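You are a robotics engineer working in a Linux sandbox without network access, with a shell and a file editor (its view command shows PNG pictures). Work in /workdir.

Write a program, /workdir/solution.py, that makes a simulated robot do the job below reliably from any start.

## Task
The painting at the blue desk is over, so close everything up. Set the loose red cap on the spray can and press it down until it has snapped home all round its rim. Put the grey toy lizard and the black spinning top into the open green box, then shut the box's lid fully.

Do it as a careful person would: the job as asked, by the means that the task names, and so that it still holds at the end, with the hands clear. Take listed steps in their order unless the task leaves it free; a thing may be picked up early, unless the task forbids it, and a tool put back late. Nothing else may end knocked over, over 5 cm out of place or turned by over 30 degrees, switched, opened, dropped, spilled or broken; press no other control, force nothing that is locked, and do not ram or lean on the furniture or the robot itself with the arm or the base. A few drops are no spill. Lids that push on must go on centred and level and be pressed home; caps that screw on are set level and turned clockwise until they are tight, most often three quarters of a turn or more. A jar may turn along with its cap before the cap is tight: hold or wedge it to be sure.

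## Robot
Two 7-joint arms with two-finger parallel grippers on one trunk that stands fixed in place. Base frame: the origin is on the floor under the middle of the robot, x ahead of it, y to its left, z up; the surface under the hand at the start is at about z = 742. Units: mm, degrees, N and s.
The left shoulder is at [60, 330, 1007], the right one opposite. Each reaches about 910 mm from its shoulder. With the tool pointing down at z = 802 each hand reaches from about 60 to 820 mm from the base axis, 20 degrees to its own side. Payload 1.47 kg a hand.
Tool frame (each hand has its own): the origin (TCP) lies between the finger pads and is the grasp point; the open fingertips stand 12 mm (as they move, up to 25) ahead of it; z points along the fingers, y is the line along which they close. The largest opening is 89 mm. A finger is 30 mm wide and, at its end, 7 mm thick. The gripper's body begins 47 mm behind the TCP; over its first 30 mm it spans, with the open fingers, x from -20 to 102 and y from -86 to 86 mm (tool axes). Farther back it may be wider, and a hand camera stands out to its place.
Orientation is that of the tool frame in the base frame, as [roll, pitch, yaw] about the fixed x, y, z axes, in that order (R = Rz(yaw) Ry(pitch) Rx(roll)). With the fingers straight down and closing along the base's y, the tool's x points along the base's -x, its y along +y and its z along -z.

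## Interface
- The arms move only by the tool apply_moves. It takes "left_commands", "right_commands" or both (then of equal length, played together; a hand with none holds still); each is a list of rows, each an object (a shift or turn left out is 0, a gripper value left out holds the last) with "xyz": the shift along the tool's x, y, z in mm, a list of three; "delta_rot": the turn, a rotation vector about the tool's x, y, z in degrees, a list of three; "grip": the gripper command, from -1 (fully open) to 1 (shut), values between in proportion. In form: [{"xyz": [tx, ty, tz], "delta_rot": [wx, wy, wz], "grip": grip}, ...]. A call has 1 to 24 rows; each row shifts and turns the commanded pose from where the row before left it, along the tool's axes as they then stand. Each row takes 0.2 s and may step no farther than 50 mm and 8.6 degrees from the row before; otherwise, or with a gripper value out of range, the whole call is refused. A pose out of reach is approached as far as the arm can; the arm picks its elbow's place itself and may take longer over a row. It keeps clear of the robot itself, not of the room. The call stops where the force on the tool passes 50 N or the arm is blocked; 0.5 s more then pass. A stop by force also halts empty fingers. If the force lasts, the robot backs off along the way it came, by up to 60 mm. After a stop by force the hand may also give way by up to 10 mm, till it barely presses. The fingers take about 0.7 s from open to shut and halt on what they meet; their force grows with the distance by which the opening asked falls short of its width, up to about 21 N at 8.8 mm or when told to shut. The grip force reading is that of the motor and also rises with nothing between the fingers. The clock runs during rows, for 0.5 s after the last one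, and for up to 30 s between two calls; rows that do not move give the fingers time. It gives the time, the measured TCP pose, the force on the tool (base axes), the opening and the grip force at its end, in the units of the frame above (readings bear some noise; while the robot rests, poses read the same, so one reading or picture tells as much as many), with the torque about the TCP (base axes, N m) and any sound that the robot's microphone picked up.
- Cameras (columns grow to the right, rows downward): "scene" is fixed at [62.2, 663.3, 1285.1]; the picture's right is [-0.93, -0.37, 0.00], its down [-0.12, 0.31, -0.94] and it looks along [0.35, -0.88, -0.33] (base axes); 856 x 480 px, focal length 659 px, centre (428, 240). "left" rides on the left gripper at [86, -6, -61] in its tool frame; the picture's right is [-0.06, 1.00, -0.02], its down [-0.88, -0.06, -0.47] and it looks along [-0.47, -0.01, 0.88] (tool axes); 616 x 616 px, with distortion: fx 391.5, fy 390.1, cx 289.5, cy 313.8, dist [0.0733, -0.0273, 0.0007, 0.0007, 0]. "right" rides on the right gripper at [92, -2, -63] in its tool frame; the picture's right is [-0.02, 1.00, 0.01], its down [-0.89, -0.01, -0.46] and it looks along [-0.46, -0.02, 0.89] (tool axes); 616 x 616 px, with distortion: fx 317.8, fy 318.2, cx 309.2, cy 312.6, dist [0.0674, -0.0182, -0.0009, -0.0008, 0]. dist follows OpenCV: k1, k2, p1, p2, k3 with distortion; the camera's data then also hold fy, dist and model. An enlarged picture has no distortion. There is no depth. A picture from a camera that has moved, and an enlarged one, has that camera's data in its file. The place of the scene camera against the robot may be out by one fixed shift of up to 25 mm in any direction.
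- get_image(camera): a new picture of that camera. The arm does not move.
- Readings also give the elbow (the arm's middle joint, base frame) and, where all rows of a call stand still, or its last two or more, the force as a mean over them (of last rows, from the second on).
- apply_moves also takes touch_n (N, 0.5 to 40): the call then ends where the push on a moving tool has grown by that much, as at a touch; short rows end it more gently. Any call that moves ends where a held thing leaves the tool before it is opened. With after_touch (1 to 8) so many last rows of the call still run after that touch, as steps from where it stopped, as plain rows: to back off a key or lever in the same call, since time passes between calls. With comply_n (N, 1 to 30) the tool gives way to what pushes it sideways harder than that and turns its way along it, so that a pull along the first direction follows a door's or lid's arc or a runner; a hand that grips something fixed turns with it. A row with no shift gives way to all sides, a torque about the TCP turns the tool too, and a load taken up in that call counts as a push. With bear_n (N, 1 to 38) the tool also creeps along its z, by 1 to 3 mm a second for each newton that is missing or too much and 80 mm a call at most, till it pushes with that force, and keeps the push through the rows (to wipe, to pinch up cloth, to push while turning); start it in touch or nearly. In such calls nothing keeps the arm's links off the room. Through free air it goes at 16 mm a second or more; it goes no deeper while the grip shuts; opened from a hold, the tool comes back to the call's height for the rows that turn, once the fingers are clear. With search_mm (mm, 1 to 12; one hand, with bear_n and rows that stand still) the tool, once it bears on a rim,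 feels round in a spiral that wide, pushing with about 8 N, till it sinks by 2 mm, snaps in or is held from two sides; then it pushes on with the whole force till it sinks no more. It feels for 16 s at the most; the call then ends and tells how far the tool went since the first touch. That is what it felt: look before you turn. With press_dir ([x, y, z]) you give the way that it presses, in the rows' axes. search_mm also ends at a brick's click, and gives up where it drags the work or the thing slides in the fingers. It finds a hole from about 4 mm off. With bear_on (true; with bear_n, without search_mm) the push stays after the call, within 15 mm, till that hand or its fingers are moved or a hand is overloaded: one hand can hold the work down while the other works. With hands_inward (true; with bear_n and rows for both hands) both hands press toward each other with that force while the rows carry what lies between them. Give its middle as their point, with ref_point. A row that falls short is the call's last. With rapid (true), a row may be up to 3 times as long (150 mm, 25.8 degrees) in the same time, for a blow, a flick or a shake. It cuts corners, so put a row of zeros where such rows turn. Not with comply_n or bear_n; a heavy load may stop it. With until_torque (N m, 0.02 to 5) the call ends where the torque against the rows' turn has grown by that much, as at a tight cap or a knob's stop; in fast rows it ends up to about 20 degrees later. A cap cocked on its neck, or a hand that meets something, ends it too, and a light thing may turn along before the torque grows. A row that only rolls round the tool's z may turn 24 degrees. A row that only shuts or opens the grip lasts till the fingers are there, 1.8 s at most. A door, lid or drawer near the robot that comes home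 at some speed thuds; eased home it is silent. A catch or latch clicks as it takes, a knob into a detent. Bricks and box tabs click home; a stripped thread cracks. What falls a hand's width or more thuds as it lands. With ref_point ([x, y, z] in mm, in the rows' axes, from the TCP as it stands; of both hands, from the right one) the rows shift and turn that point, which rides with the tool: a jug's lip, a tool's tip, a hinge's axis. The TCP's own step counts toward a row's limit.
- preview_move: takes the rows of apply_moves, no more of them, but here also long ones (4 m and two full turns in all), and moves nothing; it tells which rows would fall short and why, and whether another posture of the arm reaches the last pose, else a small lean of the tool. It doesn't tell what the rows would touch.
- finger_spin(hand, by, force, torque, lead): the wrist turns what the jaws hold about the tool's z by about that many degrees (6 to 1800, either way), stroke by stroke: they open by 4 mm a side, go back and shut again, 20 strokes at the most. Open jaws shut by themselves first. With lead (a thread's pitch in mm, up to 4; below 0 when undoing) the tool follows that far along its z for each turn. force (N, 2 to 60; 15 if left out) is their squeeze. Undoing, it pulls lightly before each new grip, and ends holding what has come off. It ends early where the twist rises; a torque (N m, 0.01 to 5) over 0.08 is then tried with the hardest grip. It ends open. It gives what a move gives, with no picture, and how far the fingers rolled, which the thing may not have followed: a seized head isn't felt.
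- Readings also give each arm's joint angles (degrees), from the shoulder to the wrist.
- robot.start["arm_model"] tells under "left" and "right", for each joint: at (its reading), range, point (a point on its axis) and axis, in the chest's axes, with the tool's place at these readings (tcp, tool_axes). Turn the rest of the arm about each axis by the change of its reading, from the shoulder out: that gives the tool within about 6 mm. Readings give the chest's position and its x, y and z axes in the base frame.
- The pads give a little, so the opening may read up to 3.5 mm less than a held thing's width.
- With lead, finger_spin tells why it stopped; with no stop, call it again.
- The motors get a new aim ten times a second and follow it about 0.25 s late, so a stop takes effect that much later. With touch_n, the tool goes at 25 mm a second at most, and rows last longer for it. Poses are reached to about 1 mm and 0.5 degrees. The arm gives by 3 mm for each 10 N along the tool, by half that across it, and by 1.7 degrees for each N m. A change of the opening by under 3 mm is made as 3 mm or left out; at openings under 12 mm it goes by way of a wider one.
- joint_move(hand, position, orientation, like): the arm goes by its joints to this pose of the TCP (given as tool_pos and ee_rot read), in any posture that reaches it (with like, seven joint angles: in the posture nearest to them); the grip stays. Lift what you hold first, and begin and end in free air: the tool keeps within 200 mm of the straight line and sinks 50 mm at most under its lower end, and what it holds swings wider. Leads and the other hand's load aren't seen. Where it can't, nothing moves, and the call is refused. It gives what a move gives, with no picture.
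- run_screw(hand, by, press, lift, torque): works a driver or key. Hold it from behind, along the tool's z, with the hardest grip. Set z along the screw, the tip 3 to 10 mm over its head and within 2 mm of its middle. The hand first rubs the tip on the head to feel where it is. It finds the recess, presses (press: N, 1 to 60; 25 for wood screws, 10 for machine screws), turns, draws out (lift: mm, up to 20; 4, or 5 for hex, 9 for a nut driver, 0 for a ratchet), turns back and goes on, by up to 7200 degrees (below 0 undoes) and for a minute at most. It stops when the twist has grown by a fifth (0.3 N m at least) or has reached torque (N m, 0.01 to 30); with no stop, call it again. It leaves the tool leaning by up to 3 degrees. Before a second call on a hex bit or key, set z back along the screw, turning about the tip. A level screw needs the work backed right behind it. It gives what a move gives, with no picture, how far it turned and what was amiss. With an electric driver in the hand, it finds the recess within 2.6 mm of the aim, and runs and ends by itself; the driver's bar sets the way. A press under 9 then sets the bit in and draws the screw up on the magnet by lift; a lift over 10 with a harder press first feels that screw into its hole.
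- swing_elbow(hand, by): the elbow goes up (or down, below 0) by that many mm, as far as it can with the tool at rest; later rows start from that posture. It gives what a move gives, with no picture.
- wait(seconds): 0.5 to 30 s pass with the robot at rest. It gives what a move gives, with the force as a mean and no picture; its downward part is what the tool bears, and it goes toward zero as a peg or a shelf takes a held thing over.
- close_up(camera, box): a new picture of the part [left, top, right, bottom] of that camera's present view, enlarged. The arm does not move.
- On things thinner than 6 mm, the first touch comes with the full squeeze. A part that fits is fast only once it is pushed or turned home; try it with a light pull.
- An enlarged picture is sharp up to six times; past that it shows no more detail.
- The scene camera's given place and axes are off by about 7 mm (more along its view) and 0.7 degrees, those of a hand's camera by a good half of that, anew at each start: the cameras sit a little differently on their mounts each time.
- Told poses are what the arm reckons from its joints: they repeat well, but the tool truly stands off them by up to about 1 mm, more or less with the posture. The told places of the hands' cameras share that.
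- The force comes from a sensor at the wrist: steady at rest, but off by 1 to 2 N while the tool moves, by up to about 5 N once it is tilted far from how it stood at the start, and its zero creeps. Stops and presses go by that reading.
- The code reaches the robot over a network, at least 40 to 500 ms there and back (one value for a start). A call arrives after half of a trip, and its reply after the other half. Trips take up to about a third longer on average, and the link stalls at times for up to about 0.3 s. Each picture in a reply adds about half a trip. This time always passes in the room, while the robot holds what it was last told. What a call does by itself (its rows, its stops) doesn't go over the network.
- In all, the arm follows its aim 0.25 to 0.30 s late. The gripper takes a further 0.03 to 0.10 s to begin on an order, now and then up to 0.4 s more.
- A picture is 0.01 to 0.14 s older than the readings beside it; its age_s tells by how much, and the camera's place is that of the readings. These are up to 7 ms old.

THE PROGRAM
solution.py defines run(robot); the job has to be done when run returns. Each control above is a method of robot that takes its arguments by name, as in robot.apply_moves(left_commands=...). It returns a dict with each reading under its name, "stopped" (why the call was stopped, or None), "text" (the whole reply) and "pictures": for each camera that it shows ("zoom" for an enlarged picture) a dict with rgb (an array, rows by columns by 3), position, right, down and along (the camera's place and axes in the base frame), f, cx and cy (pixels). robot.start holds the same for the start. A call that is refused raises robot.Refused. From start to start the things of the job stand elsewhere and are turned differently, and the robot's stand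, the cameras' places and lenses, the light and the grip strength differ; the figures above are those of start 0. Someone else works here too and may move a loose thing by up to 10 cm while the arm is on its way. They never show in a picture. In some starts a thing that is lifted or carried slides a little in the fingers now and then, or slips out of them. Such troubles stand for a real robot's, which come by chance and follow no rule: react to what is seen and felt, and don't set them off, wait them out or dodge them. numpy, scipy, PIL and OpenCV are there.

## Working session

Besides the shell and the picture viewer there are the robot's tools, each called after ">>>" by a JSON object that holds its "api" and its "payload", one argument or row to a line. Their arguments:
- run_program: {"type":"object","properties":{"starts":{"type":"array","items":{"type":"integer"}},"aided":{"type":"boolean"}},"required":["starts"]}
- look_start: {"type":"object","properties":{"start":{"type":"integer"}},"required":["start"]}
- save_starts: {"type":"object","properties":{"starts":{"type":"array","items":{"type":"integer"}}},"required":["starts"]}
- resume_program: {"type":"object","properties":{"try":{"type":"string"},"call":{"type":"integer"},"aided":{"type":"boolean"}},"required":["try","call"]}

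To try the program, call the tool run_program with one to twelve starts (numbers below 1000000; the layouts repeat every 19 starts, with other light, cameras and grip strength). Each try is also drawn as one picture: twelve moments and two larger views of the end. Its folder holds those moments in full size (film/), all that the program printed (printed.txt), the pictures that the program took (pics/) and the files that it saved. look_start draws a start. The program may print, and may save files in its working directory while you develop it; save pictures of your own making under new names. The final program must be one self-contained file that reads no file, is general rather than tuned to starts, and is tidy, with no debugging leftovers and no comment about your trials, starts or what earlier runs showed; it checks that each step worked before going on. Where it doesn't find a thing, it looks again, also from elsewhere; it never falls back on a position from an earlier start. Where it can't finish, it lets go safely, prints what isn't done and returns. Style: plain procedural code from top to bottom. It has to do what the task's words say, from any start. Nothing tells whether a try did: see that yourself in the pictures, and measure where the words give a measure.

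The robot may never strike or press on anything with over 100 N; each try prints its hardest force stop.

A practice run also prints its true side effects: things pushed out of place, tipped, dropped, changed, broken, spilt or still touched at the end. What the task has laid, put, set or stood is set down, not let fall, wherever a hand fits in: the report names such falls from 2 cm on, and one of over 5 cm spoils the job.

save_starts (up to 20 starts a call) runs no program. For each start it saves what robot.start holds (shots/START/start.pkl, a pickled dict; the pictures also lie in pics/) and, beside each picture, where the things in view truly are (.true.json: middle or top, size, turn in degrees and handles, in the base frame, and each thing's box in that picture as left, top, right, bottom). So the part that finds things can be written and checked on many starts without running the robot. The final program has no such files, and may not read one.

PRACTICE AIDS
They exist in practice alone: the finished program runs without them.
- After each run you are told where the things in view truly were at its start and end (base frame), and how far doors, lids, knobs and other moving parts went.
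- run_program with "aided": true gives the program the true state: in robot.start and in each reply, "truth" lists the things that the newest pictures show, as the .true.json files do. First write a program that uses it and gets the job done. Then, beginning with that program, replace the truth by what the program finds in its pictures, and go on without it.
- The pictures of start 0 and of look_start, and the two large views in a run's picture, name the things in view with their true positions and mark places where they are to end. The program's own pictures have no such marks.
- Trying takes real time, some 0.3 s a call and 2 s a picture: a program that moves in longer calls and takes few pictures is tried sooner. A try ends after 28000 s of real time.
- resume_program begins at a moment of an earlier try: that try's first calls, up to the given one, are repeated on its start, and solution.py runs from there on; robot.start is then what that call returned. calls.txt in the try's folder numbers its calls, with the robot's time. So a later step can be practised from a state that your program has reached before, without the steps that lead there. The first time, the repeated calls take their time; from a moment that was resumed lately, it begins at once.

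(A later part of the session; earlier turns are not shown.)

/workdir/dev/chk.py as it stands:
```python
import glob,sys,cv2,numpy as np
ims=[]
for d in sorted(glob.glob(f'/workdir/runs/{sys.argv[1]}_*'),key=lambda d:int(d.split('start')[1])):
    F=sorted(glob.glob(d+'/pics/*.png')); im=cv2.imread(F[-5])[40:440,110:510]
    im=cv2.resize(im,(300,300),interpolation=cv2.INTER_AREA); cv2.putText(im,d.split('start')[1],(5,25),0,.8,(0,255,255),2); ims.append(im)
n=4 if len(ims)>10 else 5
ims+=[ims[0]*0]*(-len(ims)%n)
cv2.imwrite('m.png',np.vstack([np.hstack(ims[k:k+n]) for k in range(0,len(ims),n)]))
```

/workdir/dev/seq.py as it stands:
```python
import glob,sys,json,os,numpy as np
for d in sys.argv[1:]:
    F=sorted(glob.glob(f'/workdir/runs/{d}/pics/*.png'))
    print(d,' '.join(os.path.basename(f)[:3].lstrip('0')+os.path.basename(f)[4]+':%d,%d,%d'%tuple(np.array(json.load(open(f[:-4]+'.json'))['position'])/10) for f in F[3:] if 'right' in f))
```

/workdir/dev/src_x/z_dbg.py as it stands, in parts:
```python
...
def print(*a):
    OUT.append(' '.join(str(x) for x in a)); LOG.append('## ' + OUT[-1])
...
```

```bash
cd /workdir/dev && export OMP_NUM_THREADS=1 && python seq.py 051_start92 | cut -c1-1100; python seq.py 051_start90 051_start91 051_start95 | cut -c1-1500; python chk.py 051
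```

```text
051_start92 183r:45,-21,111 186r:40,-25,111 190r:34,-25,111 194r:29,-20,111 198r:29,-26,111 202r:39,-24,113 207r:32,-24,111 211r:29,-26,111 214r:39,-24,113 218r:35,-15,111 224r:29,-38,109 228r:33,-36,107 231r:43,-35,104 234r:59,-37,107 238r:69,-39,110 241r:73,-40,107 249r:74,-45,95 253r:74,-45,88 258r:74,-45,84 270r:32,-24,111 274r:29,-26,111 278r:39,-24,113 283r:30,-38,109 287r:33,-36,107 290r:43,-35,104 294r:59,-37,107 297r:69,-39,110 300r:73,-41,107 309r:47,-42,91 312r:47,-42,85 319r:47,-42,81 330r:30,-24,111 334r:27,-28,111 337r:37,-25,113 341r:36,-15,111 346r:28,-39,109 349r:30,-38,107 353r:40,-36,104 357r:57,-39,107 360r:67,-39,109 363r:71,-39,107 370r:34,-23,111 374r:31,-25,111 377r:41,-23,113 381r:36,-15,111 386r:31,-37,109 390r:35,-35,107 394r:46,-33,104 397r:61,-36,107 400r:70,-39,110 403r:74,-41,107 408r:33,-23,111 412r:30,-26,111 416r:40,-23,113 420r:36,-15,111 425r:30,-37,109 429r:34,-36,107 432r:44,-34,104 436r:60,-37,107 439r:69,-39,109 442r:73,-41,107 448r:30,-25,111 452r:26,-28,111 455r:37,-26,113 460r:36,-15,111 465r:28,-39,109 469r:30,-38,107 472r:40,-37,104 476r:5
051_start90 175r:46,-21,112 179r:41,-25,112 184r:34,-25,112 188r:29,-20,112 192r:28,-26,112 196r:39,-24,114 202r:32,-24,112 205r:29,-26,112 208r:39,-24,114 212r:40,-11,111 218r:29,-38,109 221r:33,-36,108 225r:47,-35,105 229r:62,-38,107 232r:72,-39,110 235r:77,-41,107 242r:69,-36,93 246r:69,-36,87 250r:69,-36,82 261r:32,-24,112 264r:29,-27,112 268r:39,-24,114 274r:29,-38,109 277r:33,-36,108 281r:47,-35,105 285r:62,-37,107 288r:72,-39,110 291r:77,-41,107 299r:52,-36,91 302r:52,-36,84 307r:52,-36,80 312r:30,-25,112 316r:26,-28,112 319r:36,-26,114 324r:40,-11,111 329r:28,-39,109 332r:30,-38,108 336r:44,-37,105 339r:60,-39,108 343r:71,-39,110 346r:75,-40,107 354r:57,-28,94 357r:57,-28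,88 361r:57,-28,84 373r:30,-25,112 377r:26,-28,112 380r:36,-26,114 385r:27,-39,109 388r:30,-38,108 393r:44,-37,105 396r:60,-39,108 399r:71,-39,110 402r:75,-40,107 411r:50,-37,91 414r:51,-37,84 419r:51,-37,80 429r:34,-13,94 437r:40,-11,111 441r:32,-24,112 444r:28,-26,112 449r:39,-24,114 453r:40,-11,111 459r:29,-38,109 462r:32,-36,108 465r:47,-35,105 469r:62,-38,107 472r:72,-39,110 475r:77,-41,107 482r:73,-27,95 485r:73,-27,89 489r:73,-27,85 501r:30,-25,112 505r:26,-28,112 508r:36,-26,114 513r:40,-11,111 518r:27,-39,109 521r:30,-38,108 525r:44,-37,105 529r:60,-39,108 532r:71,-39,110 535r:75,-40,107 544r:59,-31,93 547r:59,-31,87 551r:59,-31,83 559r:34,-12,95 568r:40,-11,111 572r:32,-24,112 575r:29,-27,112 578r:39,-24,114 597r:40,-11,111
051_start91 182r:46,-22,112 187r:40,-26,112 191r:33,-25,112 196r:28,-20,112 200r:28,-26,112 203r:38,-24,114 209r:31,-24,112 212r:28,-26,112 215r:38,-24,114 220r:28,-15,112 225r:29,-38,109 229r:32,-36,108 233r:35,-34,105 236r:51,-37,108 239r:61,-39,110 242r:66,-41,107 250r:61,-53,95 253r:61,-53,89 258r:61,-53,85 269r:30,-25,112 273r:26,-28,112 276r:36,-25,114 281r:28,-15,112 286r:27,-39,110 290r:30,-38,108 293r:32,-36,105 296r:49,-39,108 300r:60,-39,110 304r:64,-40,107 313r:39,-42,91 316r:39,-42,85 321r:33,-23,112 326r:31,-24,112 329r:41,-22,114 333r:28,-15,112 338r:30,-36,109 342r:35,-34,108 346r:38,-33,105 349r:54,-36,108 352r:62,-39,110 355r:67,-42,107 363r:42,-45,95 366r:42,-45,89 370r:42,-45,85 381r:33,-23,112 385r:31,-24,112 388r:41,-22,114 394r:30,-36,109 398r:35,-34,108 401r:38,-33,105 404r:54,-35,108 407r:62,-39,110 410r:67,-42,107 418r:38,-38,95 421r:38,-38,89 427r:38,-38,85 437r:22,-15,94 445r:28,-15,112 450r:31,-24,112 454r:28,-26,112 457r:38,-24,114 461r:28,-15,112 466r:29,-38,109 470r:32,-36,108 473r:35,-34,105 476r:52,-37,108 480r:61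,-39,110 484r:66,-41,107 491r:60,-40,96 494r:60,-40,90 500r:60,-40,85 508r:22,-15,97 516r:28,-15,112 520r:31,-24,112 525r:28,-26,112 528r:38,-24,114 544r:28,-15,112
051_start95 181r:45,-22,111 186r:40,-25,111 190r:33,-24,111 194r:29,-19,111 199r:29,-26,111 202r:39,-23,113 208r:31,-23,111 211r:29,-25,111 214r:39,-23,113 219r:32,-16,110 224r:29,-37,109 228r:32,-36,108 231r:40,-34,104 235r:56,-37,107 238r:65,-39,110 241r:69,-41,107 249r:69,-48,93 252r:69,-48,87 257r:69,-48,83 269r:31,-23,111 273r:29,-26,111 276r:39,-23,113 282r:29,-37,109 285r:32,-36,108 289r:40,-34,104 292r:56,-37,107 296r:65,-39,110 299r:69,-41,107 308r:43,-46,90 311r:43,-46,84 315r:43,-46,79 324r:30,-24,111 328r:26,-27,111 331r:36,-25,113 335r:31,-16,110 341r:27,-38,109 345r:30,-37,107 348r:37,-36,104 352r:53,-38,107 355r:63,-39,110 359r:67,-40,107 367r:46,-43,90 371r:46,-43,84 377r:46,-43,79 385r:26,-16,93 394r:32,-16,110 398r:31,-23,111 402r:29,-26,111 405r:39,-23,113 410r:31,-16,110 415r:29,-37,109 419r:32,-36,107 422r:40,-34,104 425r:56,-37,107 428r:65,-39,110 431r:69,-41,107 439r:68,-35,94 442r:68,-35,88 447r:69,-35,84 456r:26,-16,95 464r:32,-16,110 468r:31,-23,111 473r:29,-26,111 476r:39,-23,113 492r:31,-16,110
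```

View /workdir/dev/m.png

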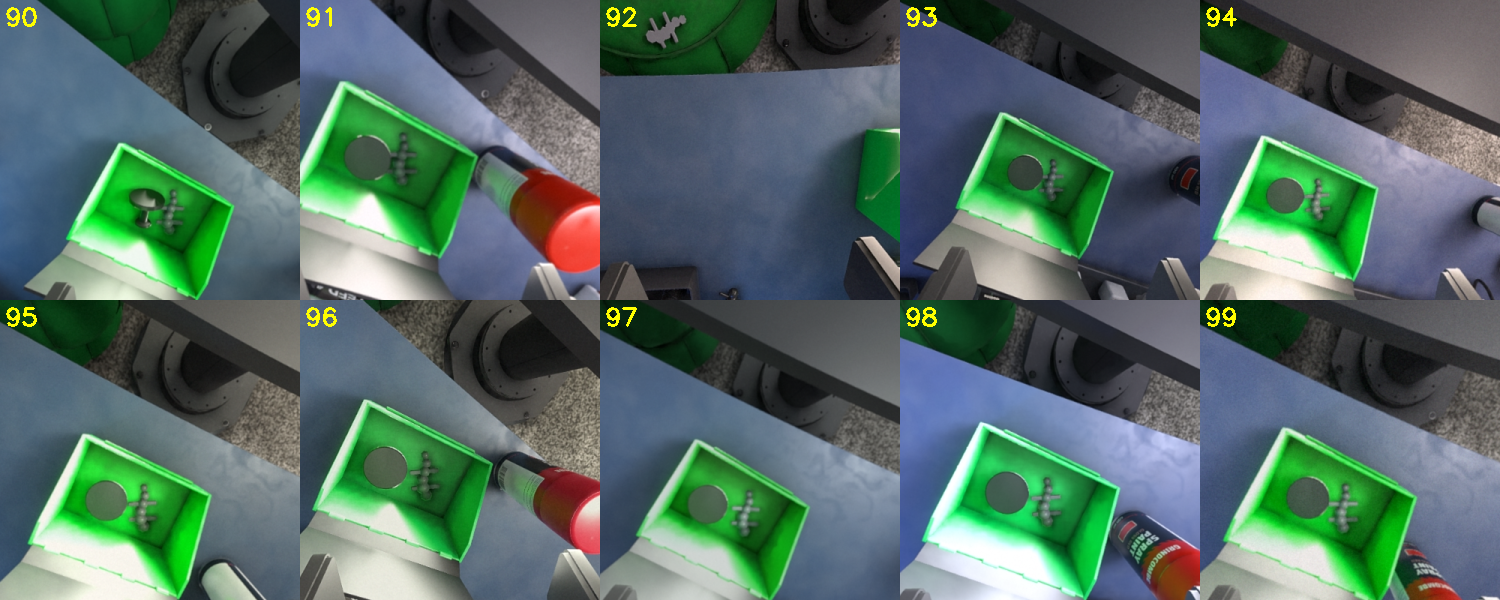

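```bash
cd /workdir && grep -n get_image runs/051_start92/calls.txt | sed -n '40,50p' | tr '\n' ';'; echo; ls runs/051_start92/pics/*.png | sed -n '43,53p' | xargs -n1 basename | tr '\n' ' '; echo; sed -n '285,320p' runs/051_start92/calls.txt | tr '\n' ';'
```

```text
259:259 425.7 s get_image;267:267 446.1 s get_image;270:270 453.6 s get_image;276:276 464.7 s get_image;287:287 484.0 s get_image;290:290 487.9 s get_image;293:293 491.2 s get_image;297:297 498.1 s get_image;302:302 504.5 s get_image;305:305 508.4 s get_image;309:309 513.5 s get_image;
300_right.png 309_right.png 312_right.png 319_right.png 330_right.png 334_right.png 337_right.png 341_right.png 346_right.png 349_right.png 353_right.png 
285 482.3 s apply_moves;286 483.7 s wait;287 484.0 s get_image;288 486.2 s apply_moves;289 487.6 s wait;290 487.9 s get_image;291 489.5 s apply_moves;292 490.9 s wait;293 491.2 s get_image;294 495.4 s apply_moves;295 496.4 s apply_moves;296 497.9 s wait;297 498.1 s get_image;298 499.8 s apply_moves;299 501.8 s apply_moves;300 502.8 s apply_moves;301 504.2 s wait;302 504.5 s get_image;303 506.7 s apply_moves;304 508.1 s wait;305 508.4 s get_image;306 509.8 s swing_elbow;307 511.8 s apply_moves;308 513.2 s wait;309 513.5 s get_image;310 515.7 s apply_moves;311 517.1 s wait;312 517.4 s get_image;313 520.2 s apply_moves;314 521.6 s wait;315 521.8 s get_image;316 524.2 s apply_moves;317 525.7 s wait;318 525.9 s get_image;319 527.7 s swing_elbow;320 534.3 s apply_moves;
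```

```bash
cd /workdir && sed -n '270,287p' runs/051_start92/calls.txt | tr '\n' ';'; cmp solution.py dev/solution_050.py && cat > solution.py <<'E'
def run(robot):
    s = robot.start
    print({k: s[k] for k in s if k.startswith('right_') or k in ('stopped', 'heard')})
    r = robot.get_image(camera='right')
    print([t['centre'] for t in r['truth'] if t['name'] == 'toy lizard'])
E
cd dev; python - <<'E'
import cv2,numpy as np
cv2.imwrite('m.png',np.hstack([cv2.resize(cv2.imread(f'../runs/051_start92/pics/{k}_right.png'),(460,460),interpolation=cv2.INTER_AREA) for k in (312,319,330)]))
E
```

```text
270 453.6 s get_image;271 456.9 s apply_moves;272 457.9 s apply_moves;273 458.9 s apply_moves;274 463.1 s apply_moves;275 464.5 s wait;276 464.7 s get_image;277 467.4 s apply_moves;278 469.8 s apply_moves;279 471.6 s apply_moves;280 473.0 s swing_elbow;281 474.8 s apply_moves;282 476.5 s apply_moves;283 478.7 s apply_moves;284 480.7 s apply_moves;285 482.3 s apply_moves;286 483.7 s wait;287 484.0 s get_image;
```

View /workdir/dev/m.png

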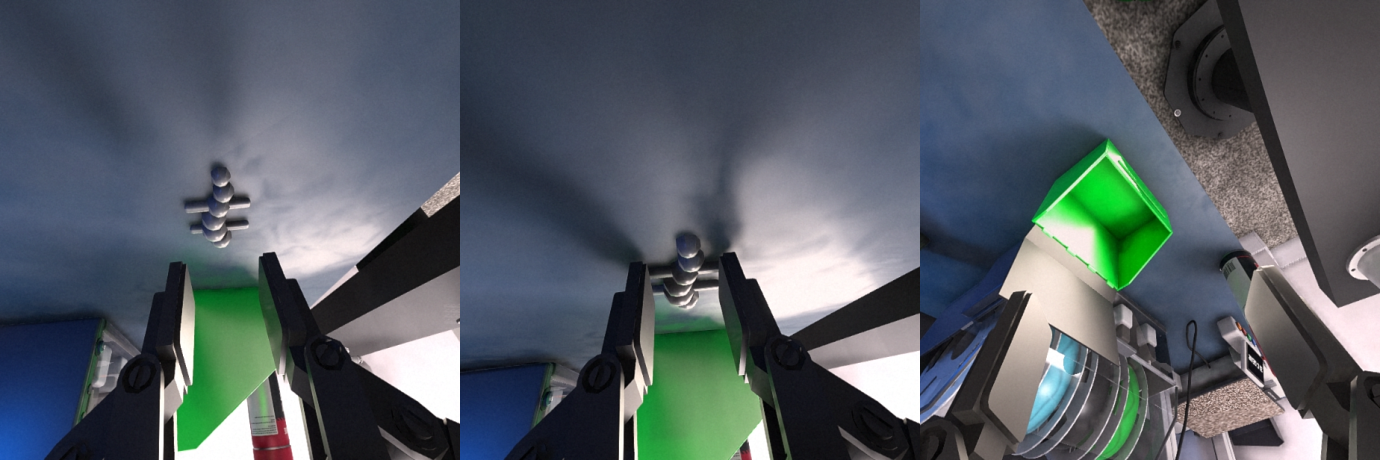

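>>> {"api": "resume_program", "payload": {
  "try": "051_start92",
  "call": 280,
  "aided": true
}}

```text
start 92: the program ran to its end; ended at 473 s after 1 calls; force stops 0; side effects: critter is still touched; picture: runs/052_start92/film.png
truly, at the start (base frame, mm): spray can middle [310.0, 155.0, 845.0], turned -83.0 degrees; toy lizard middle [730.0, -378.0, 758.0], turned -83.0 degrees; green parts box inside top [427.0, -107.0, 756.0], turned -87.0 degrees; spinning top middle [738.0, -240.0, 779.0], turned 23.0 degrees; green parts box lid middle [477.0, -105.0, 925.0], turned to 112.0 degrees (shut 0.0, open 112.0); green parts box middle [425.0, -107.0, 811.0], turned -87.0 degrees; lid middle [424.0, 156.0, 779.0], turned -121.0 degrees; spool feeder lid middle [688.0, 74.0, 945.0], turned to -0.0 degrees (shut 0.0, open 72.0); gantry lead middle [514.0, 303.0, 832.0]; filament spool middle [706.0, -56.0, 875.0], turned 3.0 degrees; filament spool middle [696.0, 120.0, 875.0], turned 3.0 degrees; open printer preheat button middle [383.0, 321.0, 778.0], slid to -0.0 (shut 0.0, open 3.0); filament spool middle [691.0, 207.0, 875.0], turned -178.0 degrees; filament spool middle [701.0, 32.0, 875.0], turned 3.0 degrees; open printer stop button middle [381.0, 349.0, 778.0], slid to -0.0 (shut 0.0, open 3.0); open printer start button middle [379.0, 377.0, 778.0], slid to -0.0 (shut 0.0, open 3.0)
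truly, at the end (base frame, mm): spray can middle [312.0, 155.0, 845.0], turned -83.0 degrees; toy lizard middle [423.0, -280.0, 895.0], turned -114.0 degrees; green parts box inside top [427.0, -107.0, 756.0], turned -87.0 degrees; spinning top middle [738.0, -240.0, 779.0], turned 23.0 degrees; green parts box lid middle [477.0, -105.0, 925.0], turned to 112.0 degrees (shut 0.0, open 112.0); lid middle [312.0, 155.0, 932.0], turned -125.0 degrees; green parts box middle [425.0, -107.0, 811.0], turned -87.0 degrees; model tower middle [618.0, -445.0, 785.0], turned -87.0 degrees; toy lizard middle [653.0, -365.0, 758.0], turned -27.0 degrees; open printer preheat button middle [383.0, 321.0, 778.0], slid to -0.0 (shut 0.0, open 3.0); gantry lead middle [514.0, 303.0, 832.0]; open printer stop button middle [381.0, 349.0, 778.0], slid to -0.0 (shut 0.0, open 3.0); open printer start button middle [379.0, 377.0, 778.0], slid to -0.0 (shut 0.0, open 3.0); black tray middle [641.0, -490.0, 778.0], turned -87.0 degrees; open printer power switch middle [373.0, 476.0, 789.0], turned to 50.0 degrees (shut 0.0, open 50.0); model tower middle [625.0, -537.0, 785.0], turned -7.0 degrees
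truly, parts that move: green parts box lid turns from 0 (shut) to 112 (open) degrees: 112 at the start, 112 to 112 on the way, 112 at the end; spool feeder lid turns from 0 (shut) to 72 (open) degrees: -0 at the start, -0 to -0 on the way, -0 at the end; open printer preheat button slides from 0 (shut) to 3 (open) mm: -0 at the start, -0 to -0 on the way, -0 at the end; open printer stop button slides from 0 (shut) to 3 (open) mm: -0 at the start, -0 to -0 on the way, -0 at the end; open printer start button slides from 0 (shut) to 3 (open) mm: -0 at the start, -0 to -0 on the way, -0 at the end; open printer gantry slides from -112 (shut) to 100 (open) mm: -0 at the start, -0 to -0 on the way, -0 at the end; open printer bed slides from -70 (shut) to 100 (open) mm: 0 at the start, 0 to 0 on the way, 0 at the end; open printer power switch turns from 0 (shut) to 50 (open) degrees: 50 at the start, 50 to 50 on the way, 50 at the end
{'stopped': None, 'right_tool_pos': [421.1, -292.0, 921.5], 'right_ee_rot': [174.3, 12.9, -115.6], 'right_wrist_force': [-0.4, -0.4, -0.1], 'right_ft_torque': [0.05, -0.06, 0.0], 'right_grip_width': 22.0, 'right_grasp_force': 27.3, 'right_joint angles': [-76.9, -45.8, 63.8, 139.1, 54.0, 80.2, 73.5], 'right_elbow': [62.0, -131.0, 1228.0]}
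[[423.0, -280.0, 895.0], [653.0, -365.0, 758.0]]
```

>>> {"api": "resume_program", "payload": {
  "try": "051_start92",
  "call": 281,
  "aided": true
}}

```text
start 92: the program ran to its end; ended at 475 s after 1 calls; force stops 0; side effects: critter is still touched; picture: runs/053_start92/film.png
truly, at the start (base frame, mm): spray can middle [310.0, 155.0, 845.0], turned -83.0 degrees; toy lizard middle [730.0, -378.0, 758.0], turned -83.0 degrees; green parts box inside top [427.0, -107.0, 756.0], turned -87.0 degrees; spinning top middle [738.0, -240.0, 779.0], turned 23.0 degrees; green parts box lid middle [477.0, -105.0, 925.0], turned to 112.0 degrees (shut 0.0, open 112.0); green parts box middle [425.0, -107.0, 811.0], turned -87.0 degrees; lid middle [424.0, 156.0, 779.0], turned -121.0 degrees; spool feeder lid middle [688.0, 74.0, 945.0], turned to -0.0 degrees (shut 0.0, open 72.0); gantry lead middle [514.0, 303.0, 832.0]; filament spool middle [706.0, -56.0, 875.0], turned 3.0 degrees; filament spool middle [696.0, 120.0, 875.0], turned 3.0 degrees; open printer preheat button middle [383.0, 321.0, 778.0], slid to -0.0 (shut 0.0, open 3.0); filament spool middle [691.0, 207.0, 875.0], turned -178.0 degrees; filament spool middle [701.0, 32.0, 875.0], turned 3.0 degrees; open printer stop button middle [381.0, 349.0, 778.0], slid to -0.0 (shut 0.0, open 3.0); open printer start button middle [379.0, 377.0, 778.0], slid to -0.0 (shut 0.0, open 3.0)
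truly, at the end (base frame, mm): spray can middle [312.0, 155.0, 845.0], turned -83.0 degrees; toy lizard middle [397.0, -251.0, 881.0], turned -149.0 degrees; green parts box inside top [427.0, -107.0, 756.0], turned -87.0 degrees; spinning top middle [738.0, -240.0, 779.0], turned 23.0 degrees; green parts box lid middle [477.0, -105.0, 925.0], turned to 112.0 degrees (shut 0.0, open 112.0); green parts box middle [425.0, -107.0, 811.0], turned -87.0 degrees; lid middle [312.0, 155.0, 932.0], turned -125.0 degrees; spool feeder dry button middle [555.0, -130.0, 787.0], slid to -0.0 (shut 0.0, open 3.0); open printer preheat button middle [383.0, 321.0, 778.0], slid to -0.0 (shut 0.0, open 3.0); gantry lead middle [514.0, 303.0, 832.0]; open printer stop button middle [381.0, 349.0, 778.0], slid to -0.0 (shut 0.0, open 3.0); open printer start button middle [379.0, 377.0, 778.0], slid to -0.0 (shut 0.0, open 3.0); model tower middle [618.0, -445.0, 785.0], turned -87.0 degrees; toy lizard middle [653.0, -365.0, 758.0], turned -27.0 degrees; open printer next file button middle [378.0, 405.0, 778.0], slid to -0.0 (shut 0.0, open 3.0); open printer power switch middle [373.0, 476.0, 789.0], turned to 50.0 degrees (shut 0.0, open 50.0)
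truly, parts that move: green parts box lid turns from 0 (shut) to 112 (open) degrees: 112 at the start, 112 to 112 on the way, 112 at the end; spool feeder lid turns from 0 (shut) to 72 (open) degrees: -0 at the start, -0 to -0 on the way, -0 at the end; open printer preheat button slides from 0 (shut) to 3 (open) mm: -0 at the start, -0 to -0 on the way, -0 at the end; open printer stop button slides from 0 (shut) to 3 (open) mm: -0 at the start, -0 to -0 on the way, -0 at the end; open printer start button slides from 0 (shut) to 3 (open) mm: -0 at the start, -0 to -0 on the way, -0 at the end; open printer next file button slides from 0 (shut) to 3 (open) mm: -0 at the start, -0 to -0 on the way, -0 at the end; open printer power switch turns from 0 (shut) to 50 (open) degrees: 50 at the start, 50 to 50 on the way, 50 at the end; spool feeder dry button slides from 0 (shut) to 3 (open) mm: -0 at the start, -0 to -0 on the way, -0 at the end
{'stopped': None, 'right_tool_pos': [390.9, -258.5, 908.2], 'right_ee_rot': [174.2, 8.2, -150.5], 'right_wrist_force': [-0.1, -0.2, 0.1], 'right_ft_torque': [0.03, -0.03, 0.0], 'right_grip_width': 22.0, 'right_grasp_force': 27.3, 'right_joint angles': [-67.0, -62.8, 61.8, 147.6, 62.4, 83.1, 110.3], 'right_elbow': [5.0, -83.0, 1163.0]}
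[[397.0, -251.0, 881.0], [653.0, -365.0, 758.0]]
```

```bash
cd /workdir && cp dev/solution_050.py solution.py && wc -l solution.py
```

```text
1234 solution.py
```

```bash
cd /workdir && cp runs/053_start92/solution.py solution.py && cat solution.py
```

```text
def run(robot):
    s = robot.start
    print({k: s[k] for k in s if k.startswith('right_') or k in ('stopped', 'heard')})
    r = robot.get_image(camera='right')
    print([t['centre'] for t in r['truth'] if t['name'] == 'toy lizard'])
```

>>> {"api": "resume_program", "payload": {
  "try": "051_start92",
  "call": 282,
  "aided": true
}}

```text
start 92: the program ran to its end; ended at 478 s after 1 calls; force stops 0; side effects: critter is still touched; picture: runs/054_start92/film.png
truly, at the start (base frame, mm): spray can middle [310.0, 155.0, 845.0], turned -83.0 degrees; toy lizard middle [730.0, -378.0, 758.0], turned -83.0 degrees; green parts box inside top [427.0, -107.0, 756.0], turned -87.0 degrees; spinning top middle [738.0, -240.0, 779.0], turned 23.0 degrees; green parts box lid middle [477.0, -105.0, 925.0], turned to 112.0 degrees (shut 0.0, open 112.0); green parts box middle [425.0, -107.0, 811.0], turned -87.0 degrees; lid middle [424.0, 156.0, 779.0], turned -121.0 degrees; spool feeder lid middle [688.0, 74.0, 945.0], turned to -0.0 degrees (shut 0.0, open 72.0); gantry lead middle [514.0, 303.0, 832.0]; filament spool middle [706.0, -56.0, 875.0], turned 3.0 degrees; filament spool middle [696.0, 120.0, 875.0], turned 3.0 degrees; open printer preheat button middle [383.0, 321.0, 778.0], slid to -0.0 (shut 0.0, open 3.0); filament spool middle [691.0, 207.0, 875.0], turned -178.0 degrees; filament spool middle [701.0, 32.0, 875.0], turned 3.0 degrees; open printer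 stop button middle [381.0, 349.0, 778.0], slid to -0.0 (shut 0.0, open 3.0); open printer start button middle [379.0, 377.0, 778.0], slid to -0.0 (shut 0.0, open 3.0)
truly, at the end (base frame, mm): spray can middle [312.0, 155.0, 845.0], turned -83.0 degrees; toy lizard middle [395.0, -94.0, 881.0], turned -150.0 degrees; green parts box inside top [427.0, -107.0, 756.0], turned -87.0 degrees; spinning top middle [738.0, -240.0, 779.0], turned 23.0 degrees; green parts box lid middle [477.0, -105.0, 925.0], turned to 112.0 degrees (shut 0.0, open 112.0); green parts box middle [425.0, -107.0, 811.0], turned -87.0 degrees; lid middle [312.0, 155.0, 932.0], turned -125.0 degrees; open printer preheat button middle [383.0, 321.0, 778.0], slid to -0.0 (shut 0.0, open 3.0); gantry lead middle [514.0, 303.0, 832.0]; open printer stop button middle [381.0, 349.0, 778.0], slid to -0.0 (shut 0.0, open 3.0); open printer start button middle [379.0, 377.0, 778.0], slid to -0.0 (shut 0.0, open 3.0); open printer next file button middle [378.0, 405.0, 778.0], slid to -0.0 (shut 0.0, open 3.0); filament spool middle [706.0, -56.0, 875.0], turned 3.0 degrees; open printer power switch middle [373.0, 476.0, 789.0], turned to 50.0 degrees (shut 0.0, open 50.0); filament spool middle [701.0, 32.0, 875.0], turned 3.0 degrees; spool feeder middle [687.0, 66.0, 817.0], turned -87.0 degrees
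truly, parts that move: green parts box lid turns from 0 (shut) to 112 (open) degrees: 112 at the start, 112 to 112 on the way, 112 at the end; spool feeder lid turns from 0 (shut) to 72 (open) degrees: -0 at the start, -0 to -0 on the way, -0 at the end; open printer preheat button slides from 0 (shut) to 3 (open) mm: -0 at the start, -0 to -0 on the way, -0 at the end; open printer stop button slides from 0 (shut) to 3 (open) mm: -0 at the start, -0 to -0 on the way, -0 at the end; open printer start button slides from 0 (shut) to 3 (open) mm: -0 at the start, -0 to -0 on the way, -0 at the end; open printer next file button slides from 0 (shut) to 3 (open) mm: -0 at the start, -0 to -0 on the way, -0 at the end; open printer power switch turns from 0 (shut) to 50 (open) degrees: 50 at the start, 50 to 50 on the way, 50 at the end
{'stopped': None, 'right_tool_pos': [384.9, -101.1, 906.8], 'right_ee_rot': [177.7, 14.0, -150.4], 'right_wrist_force': [-0.1, -0.5, 0.1], 'right_ft_torque': [0.06, -0.01, 0.03], 'right_grip_width': 22.0, 'right_grasp_force': 27.3, 'right_joint angles': [-49.6, -74.4, 68.6, 143.7, 75.4, 81.4, 133.0], 'right_elbow': [-82.0, -87.0, 1104.0]}
[[395.0, -94.0, 881.0]]
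```

```bash
cd /workdir && cp dev/solution_050.py solution.py && wc -l solution.py
```

```text
1234 solution.py
```

```bash
cd /workdir && cmp solution.py runs/051_start99/solution.py && cmp solution.py runs/050_start80/solution.py && echo same && python -m py_compile solution.py && awk 'length>100' solution.py; grep -nE "open\(|truth|pickle|print\(|[Tt]rial|debug|start [0-9]" solution.py; cat runs/05[01]_*/printed.txt | sort | uniq -c; grep -l slipped runs/05[01]_*/printed.txt
```

```text
same
1203:        print(f'{step.__name__}: {trouble}')
1232:            print('Not done:', '; '.join(name for name, *_ in steps[number:]))
1234:    print('Done: the can is capped, both toys are in the box, and its lid is shut.')
     19 Done: the can is capped, both toys are in the box, and its lid is shut.
      1 Not done: putting the grey lizard into the box; putting the spinning top into the box; shutting the box
      1 cap_the_can: what was held has slipped from the fingers
      9 stow: the lizard is not found
      7 stow: the lizard is not where it should be
      5 stow: what was held has slipped from the fingers
runs/050_start81/printed.txt
runs/051_start90/printed.txt
runs/051_start91/printed.txt
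runs/051_start92/printed.txt
runs/051_start95/printed.txt
```

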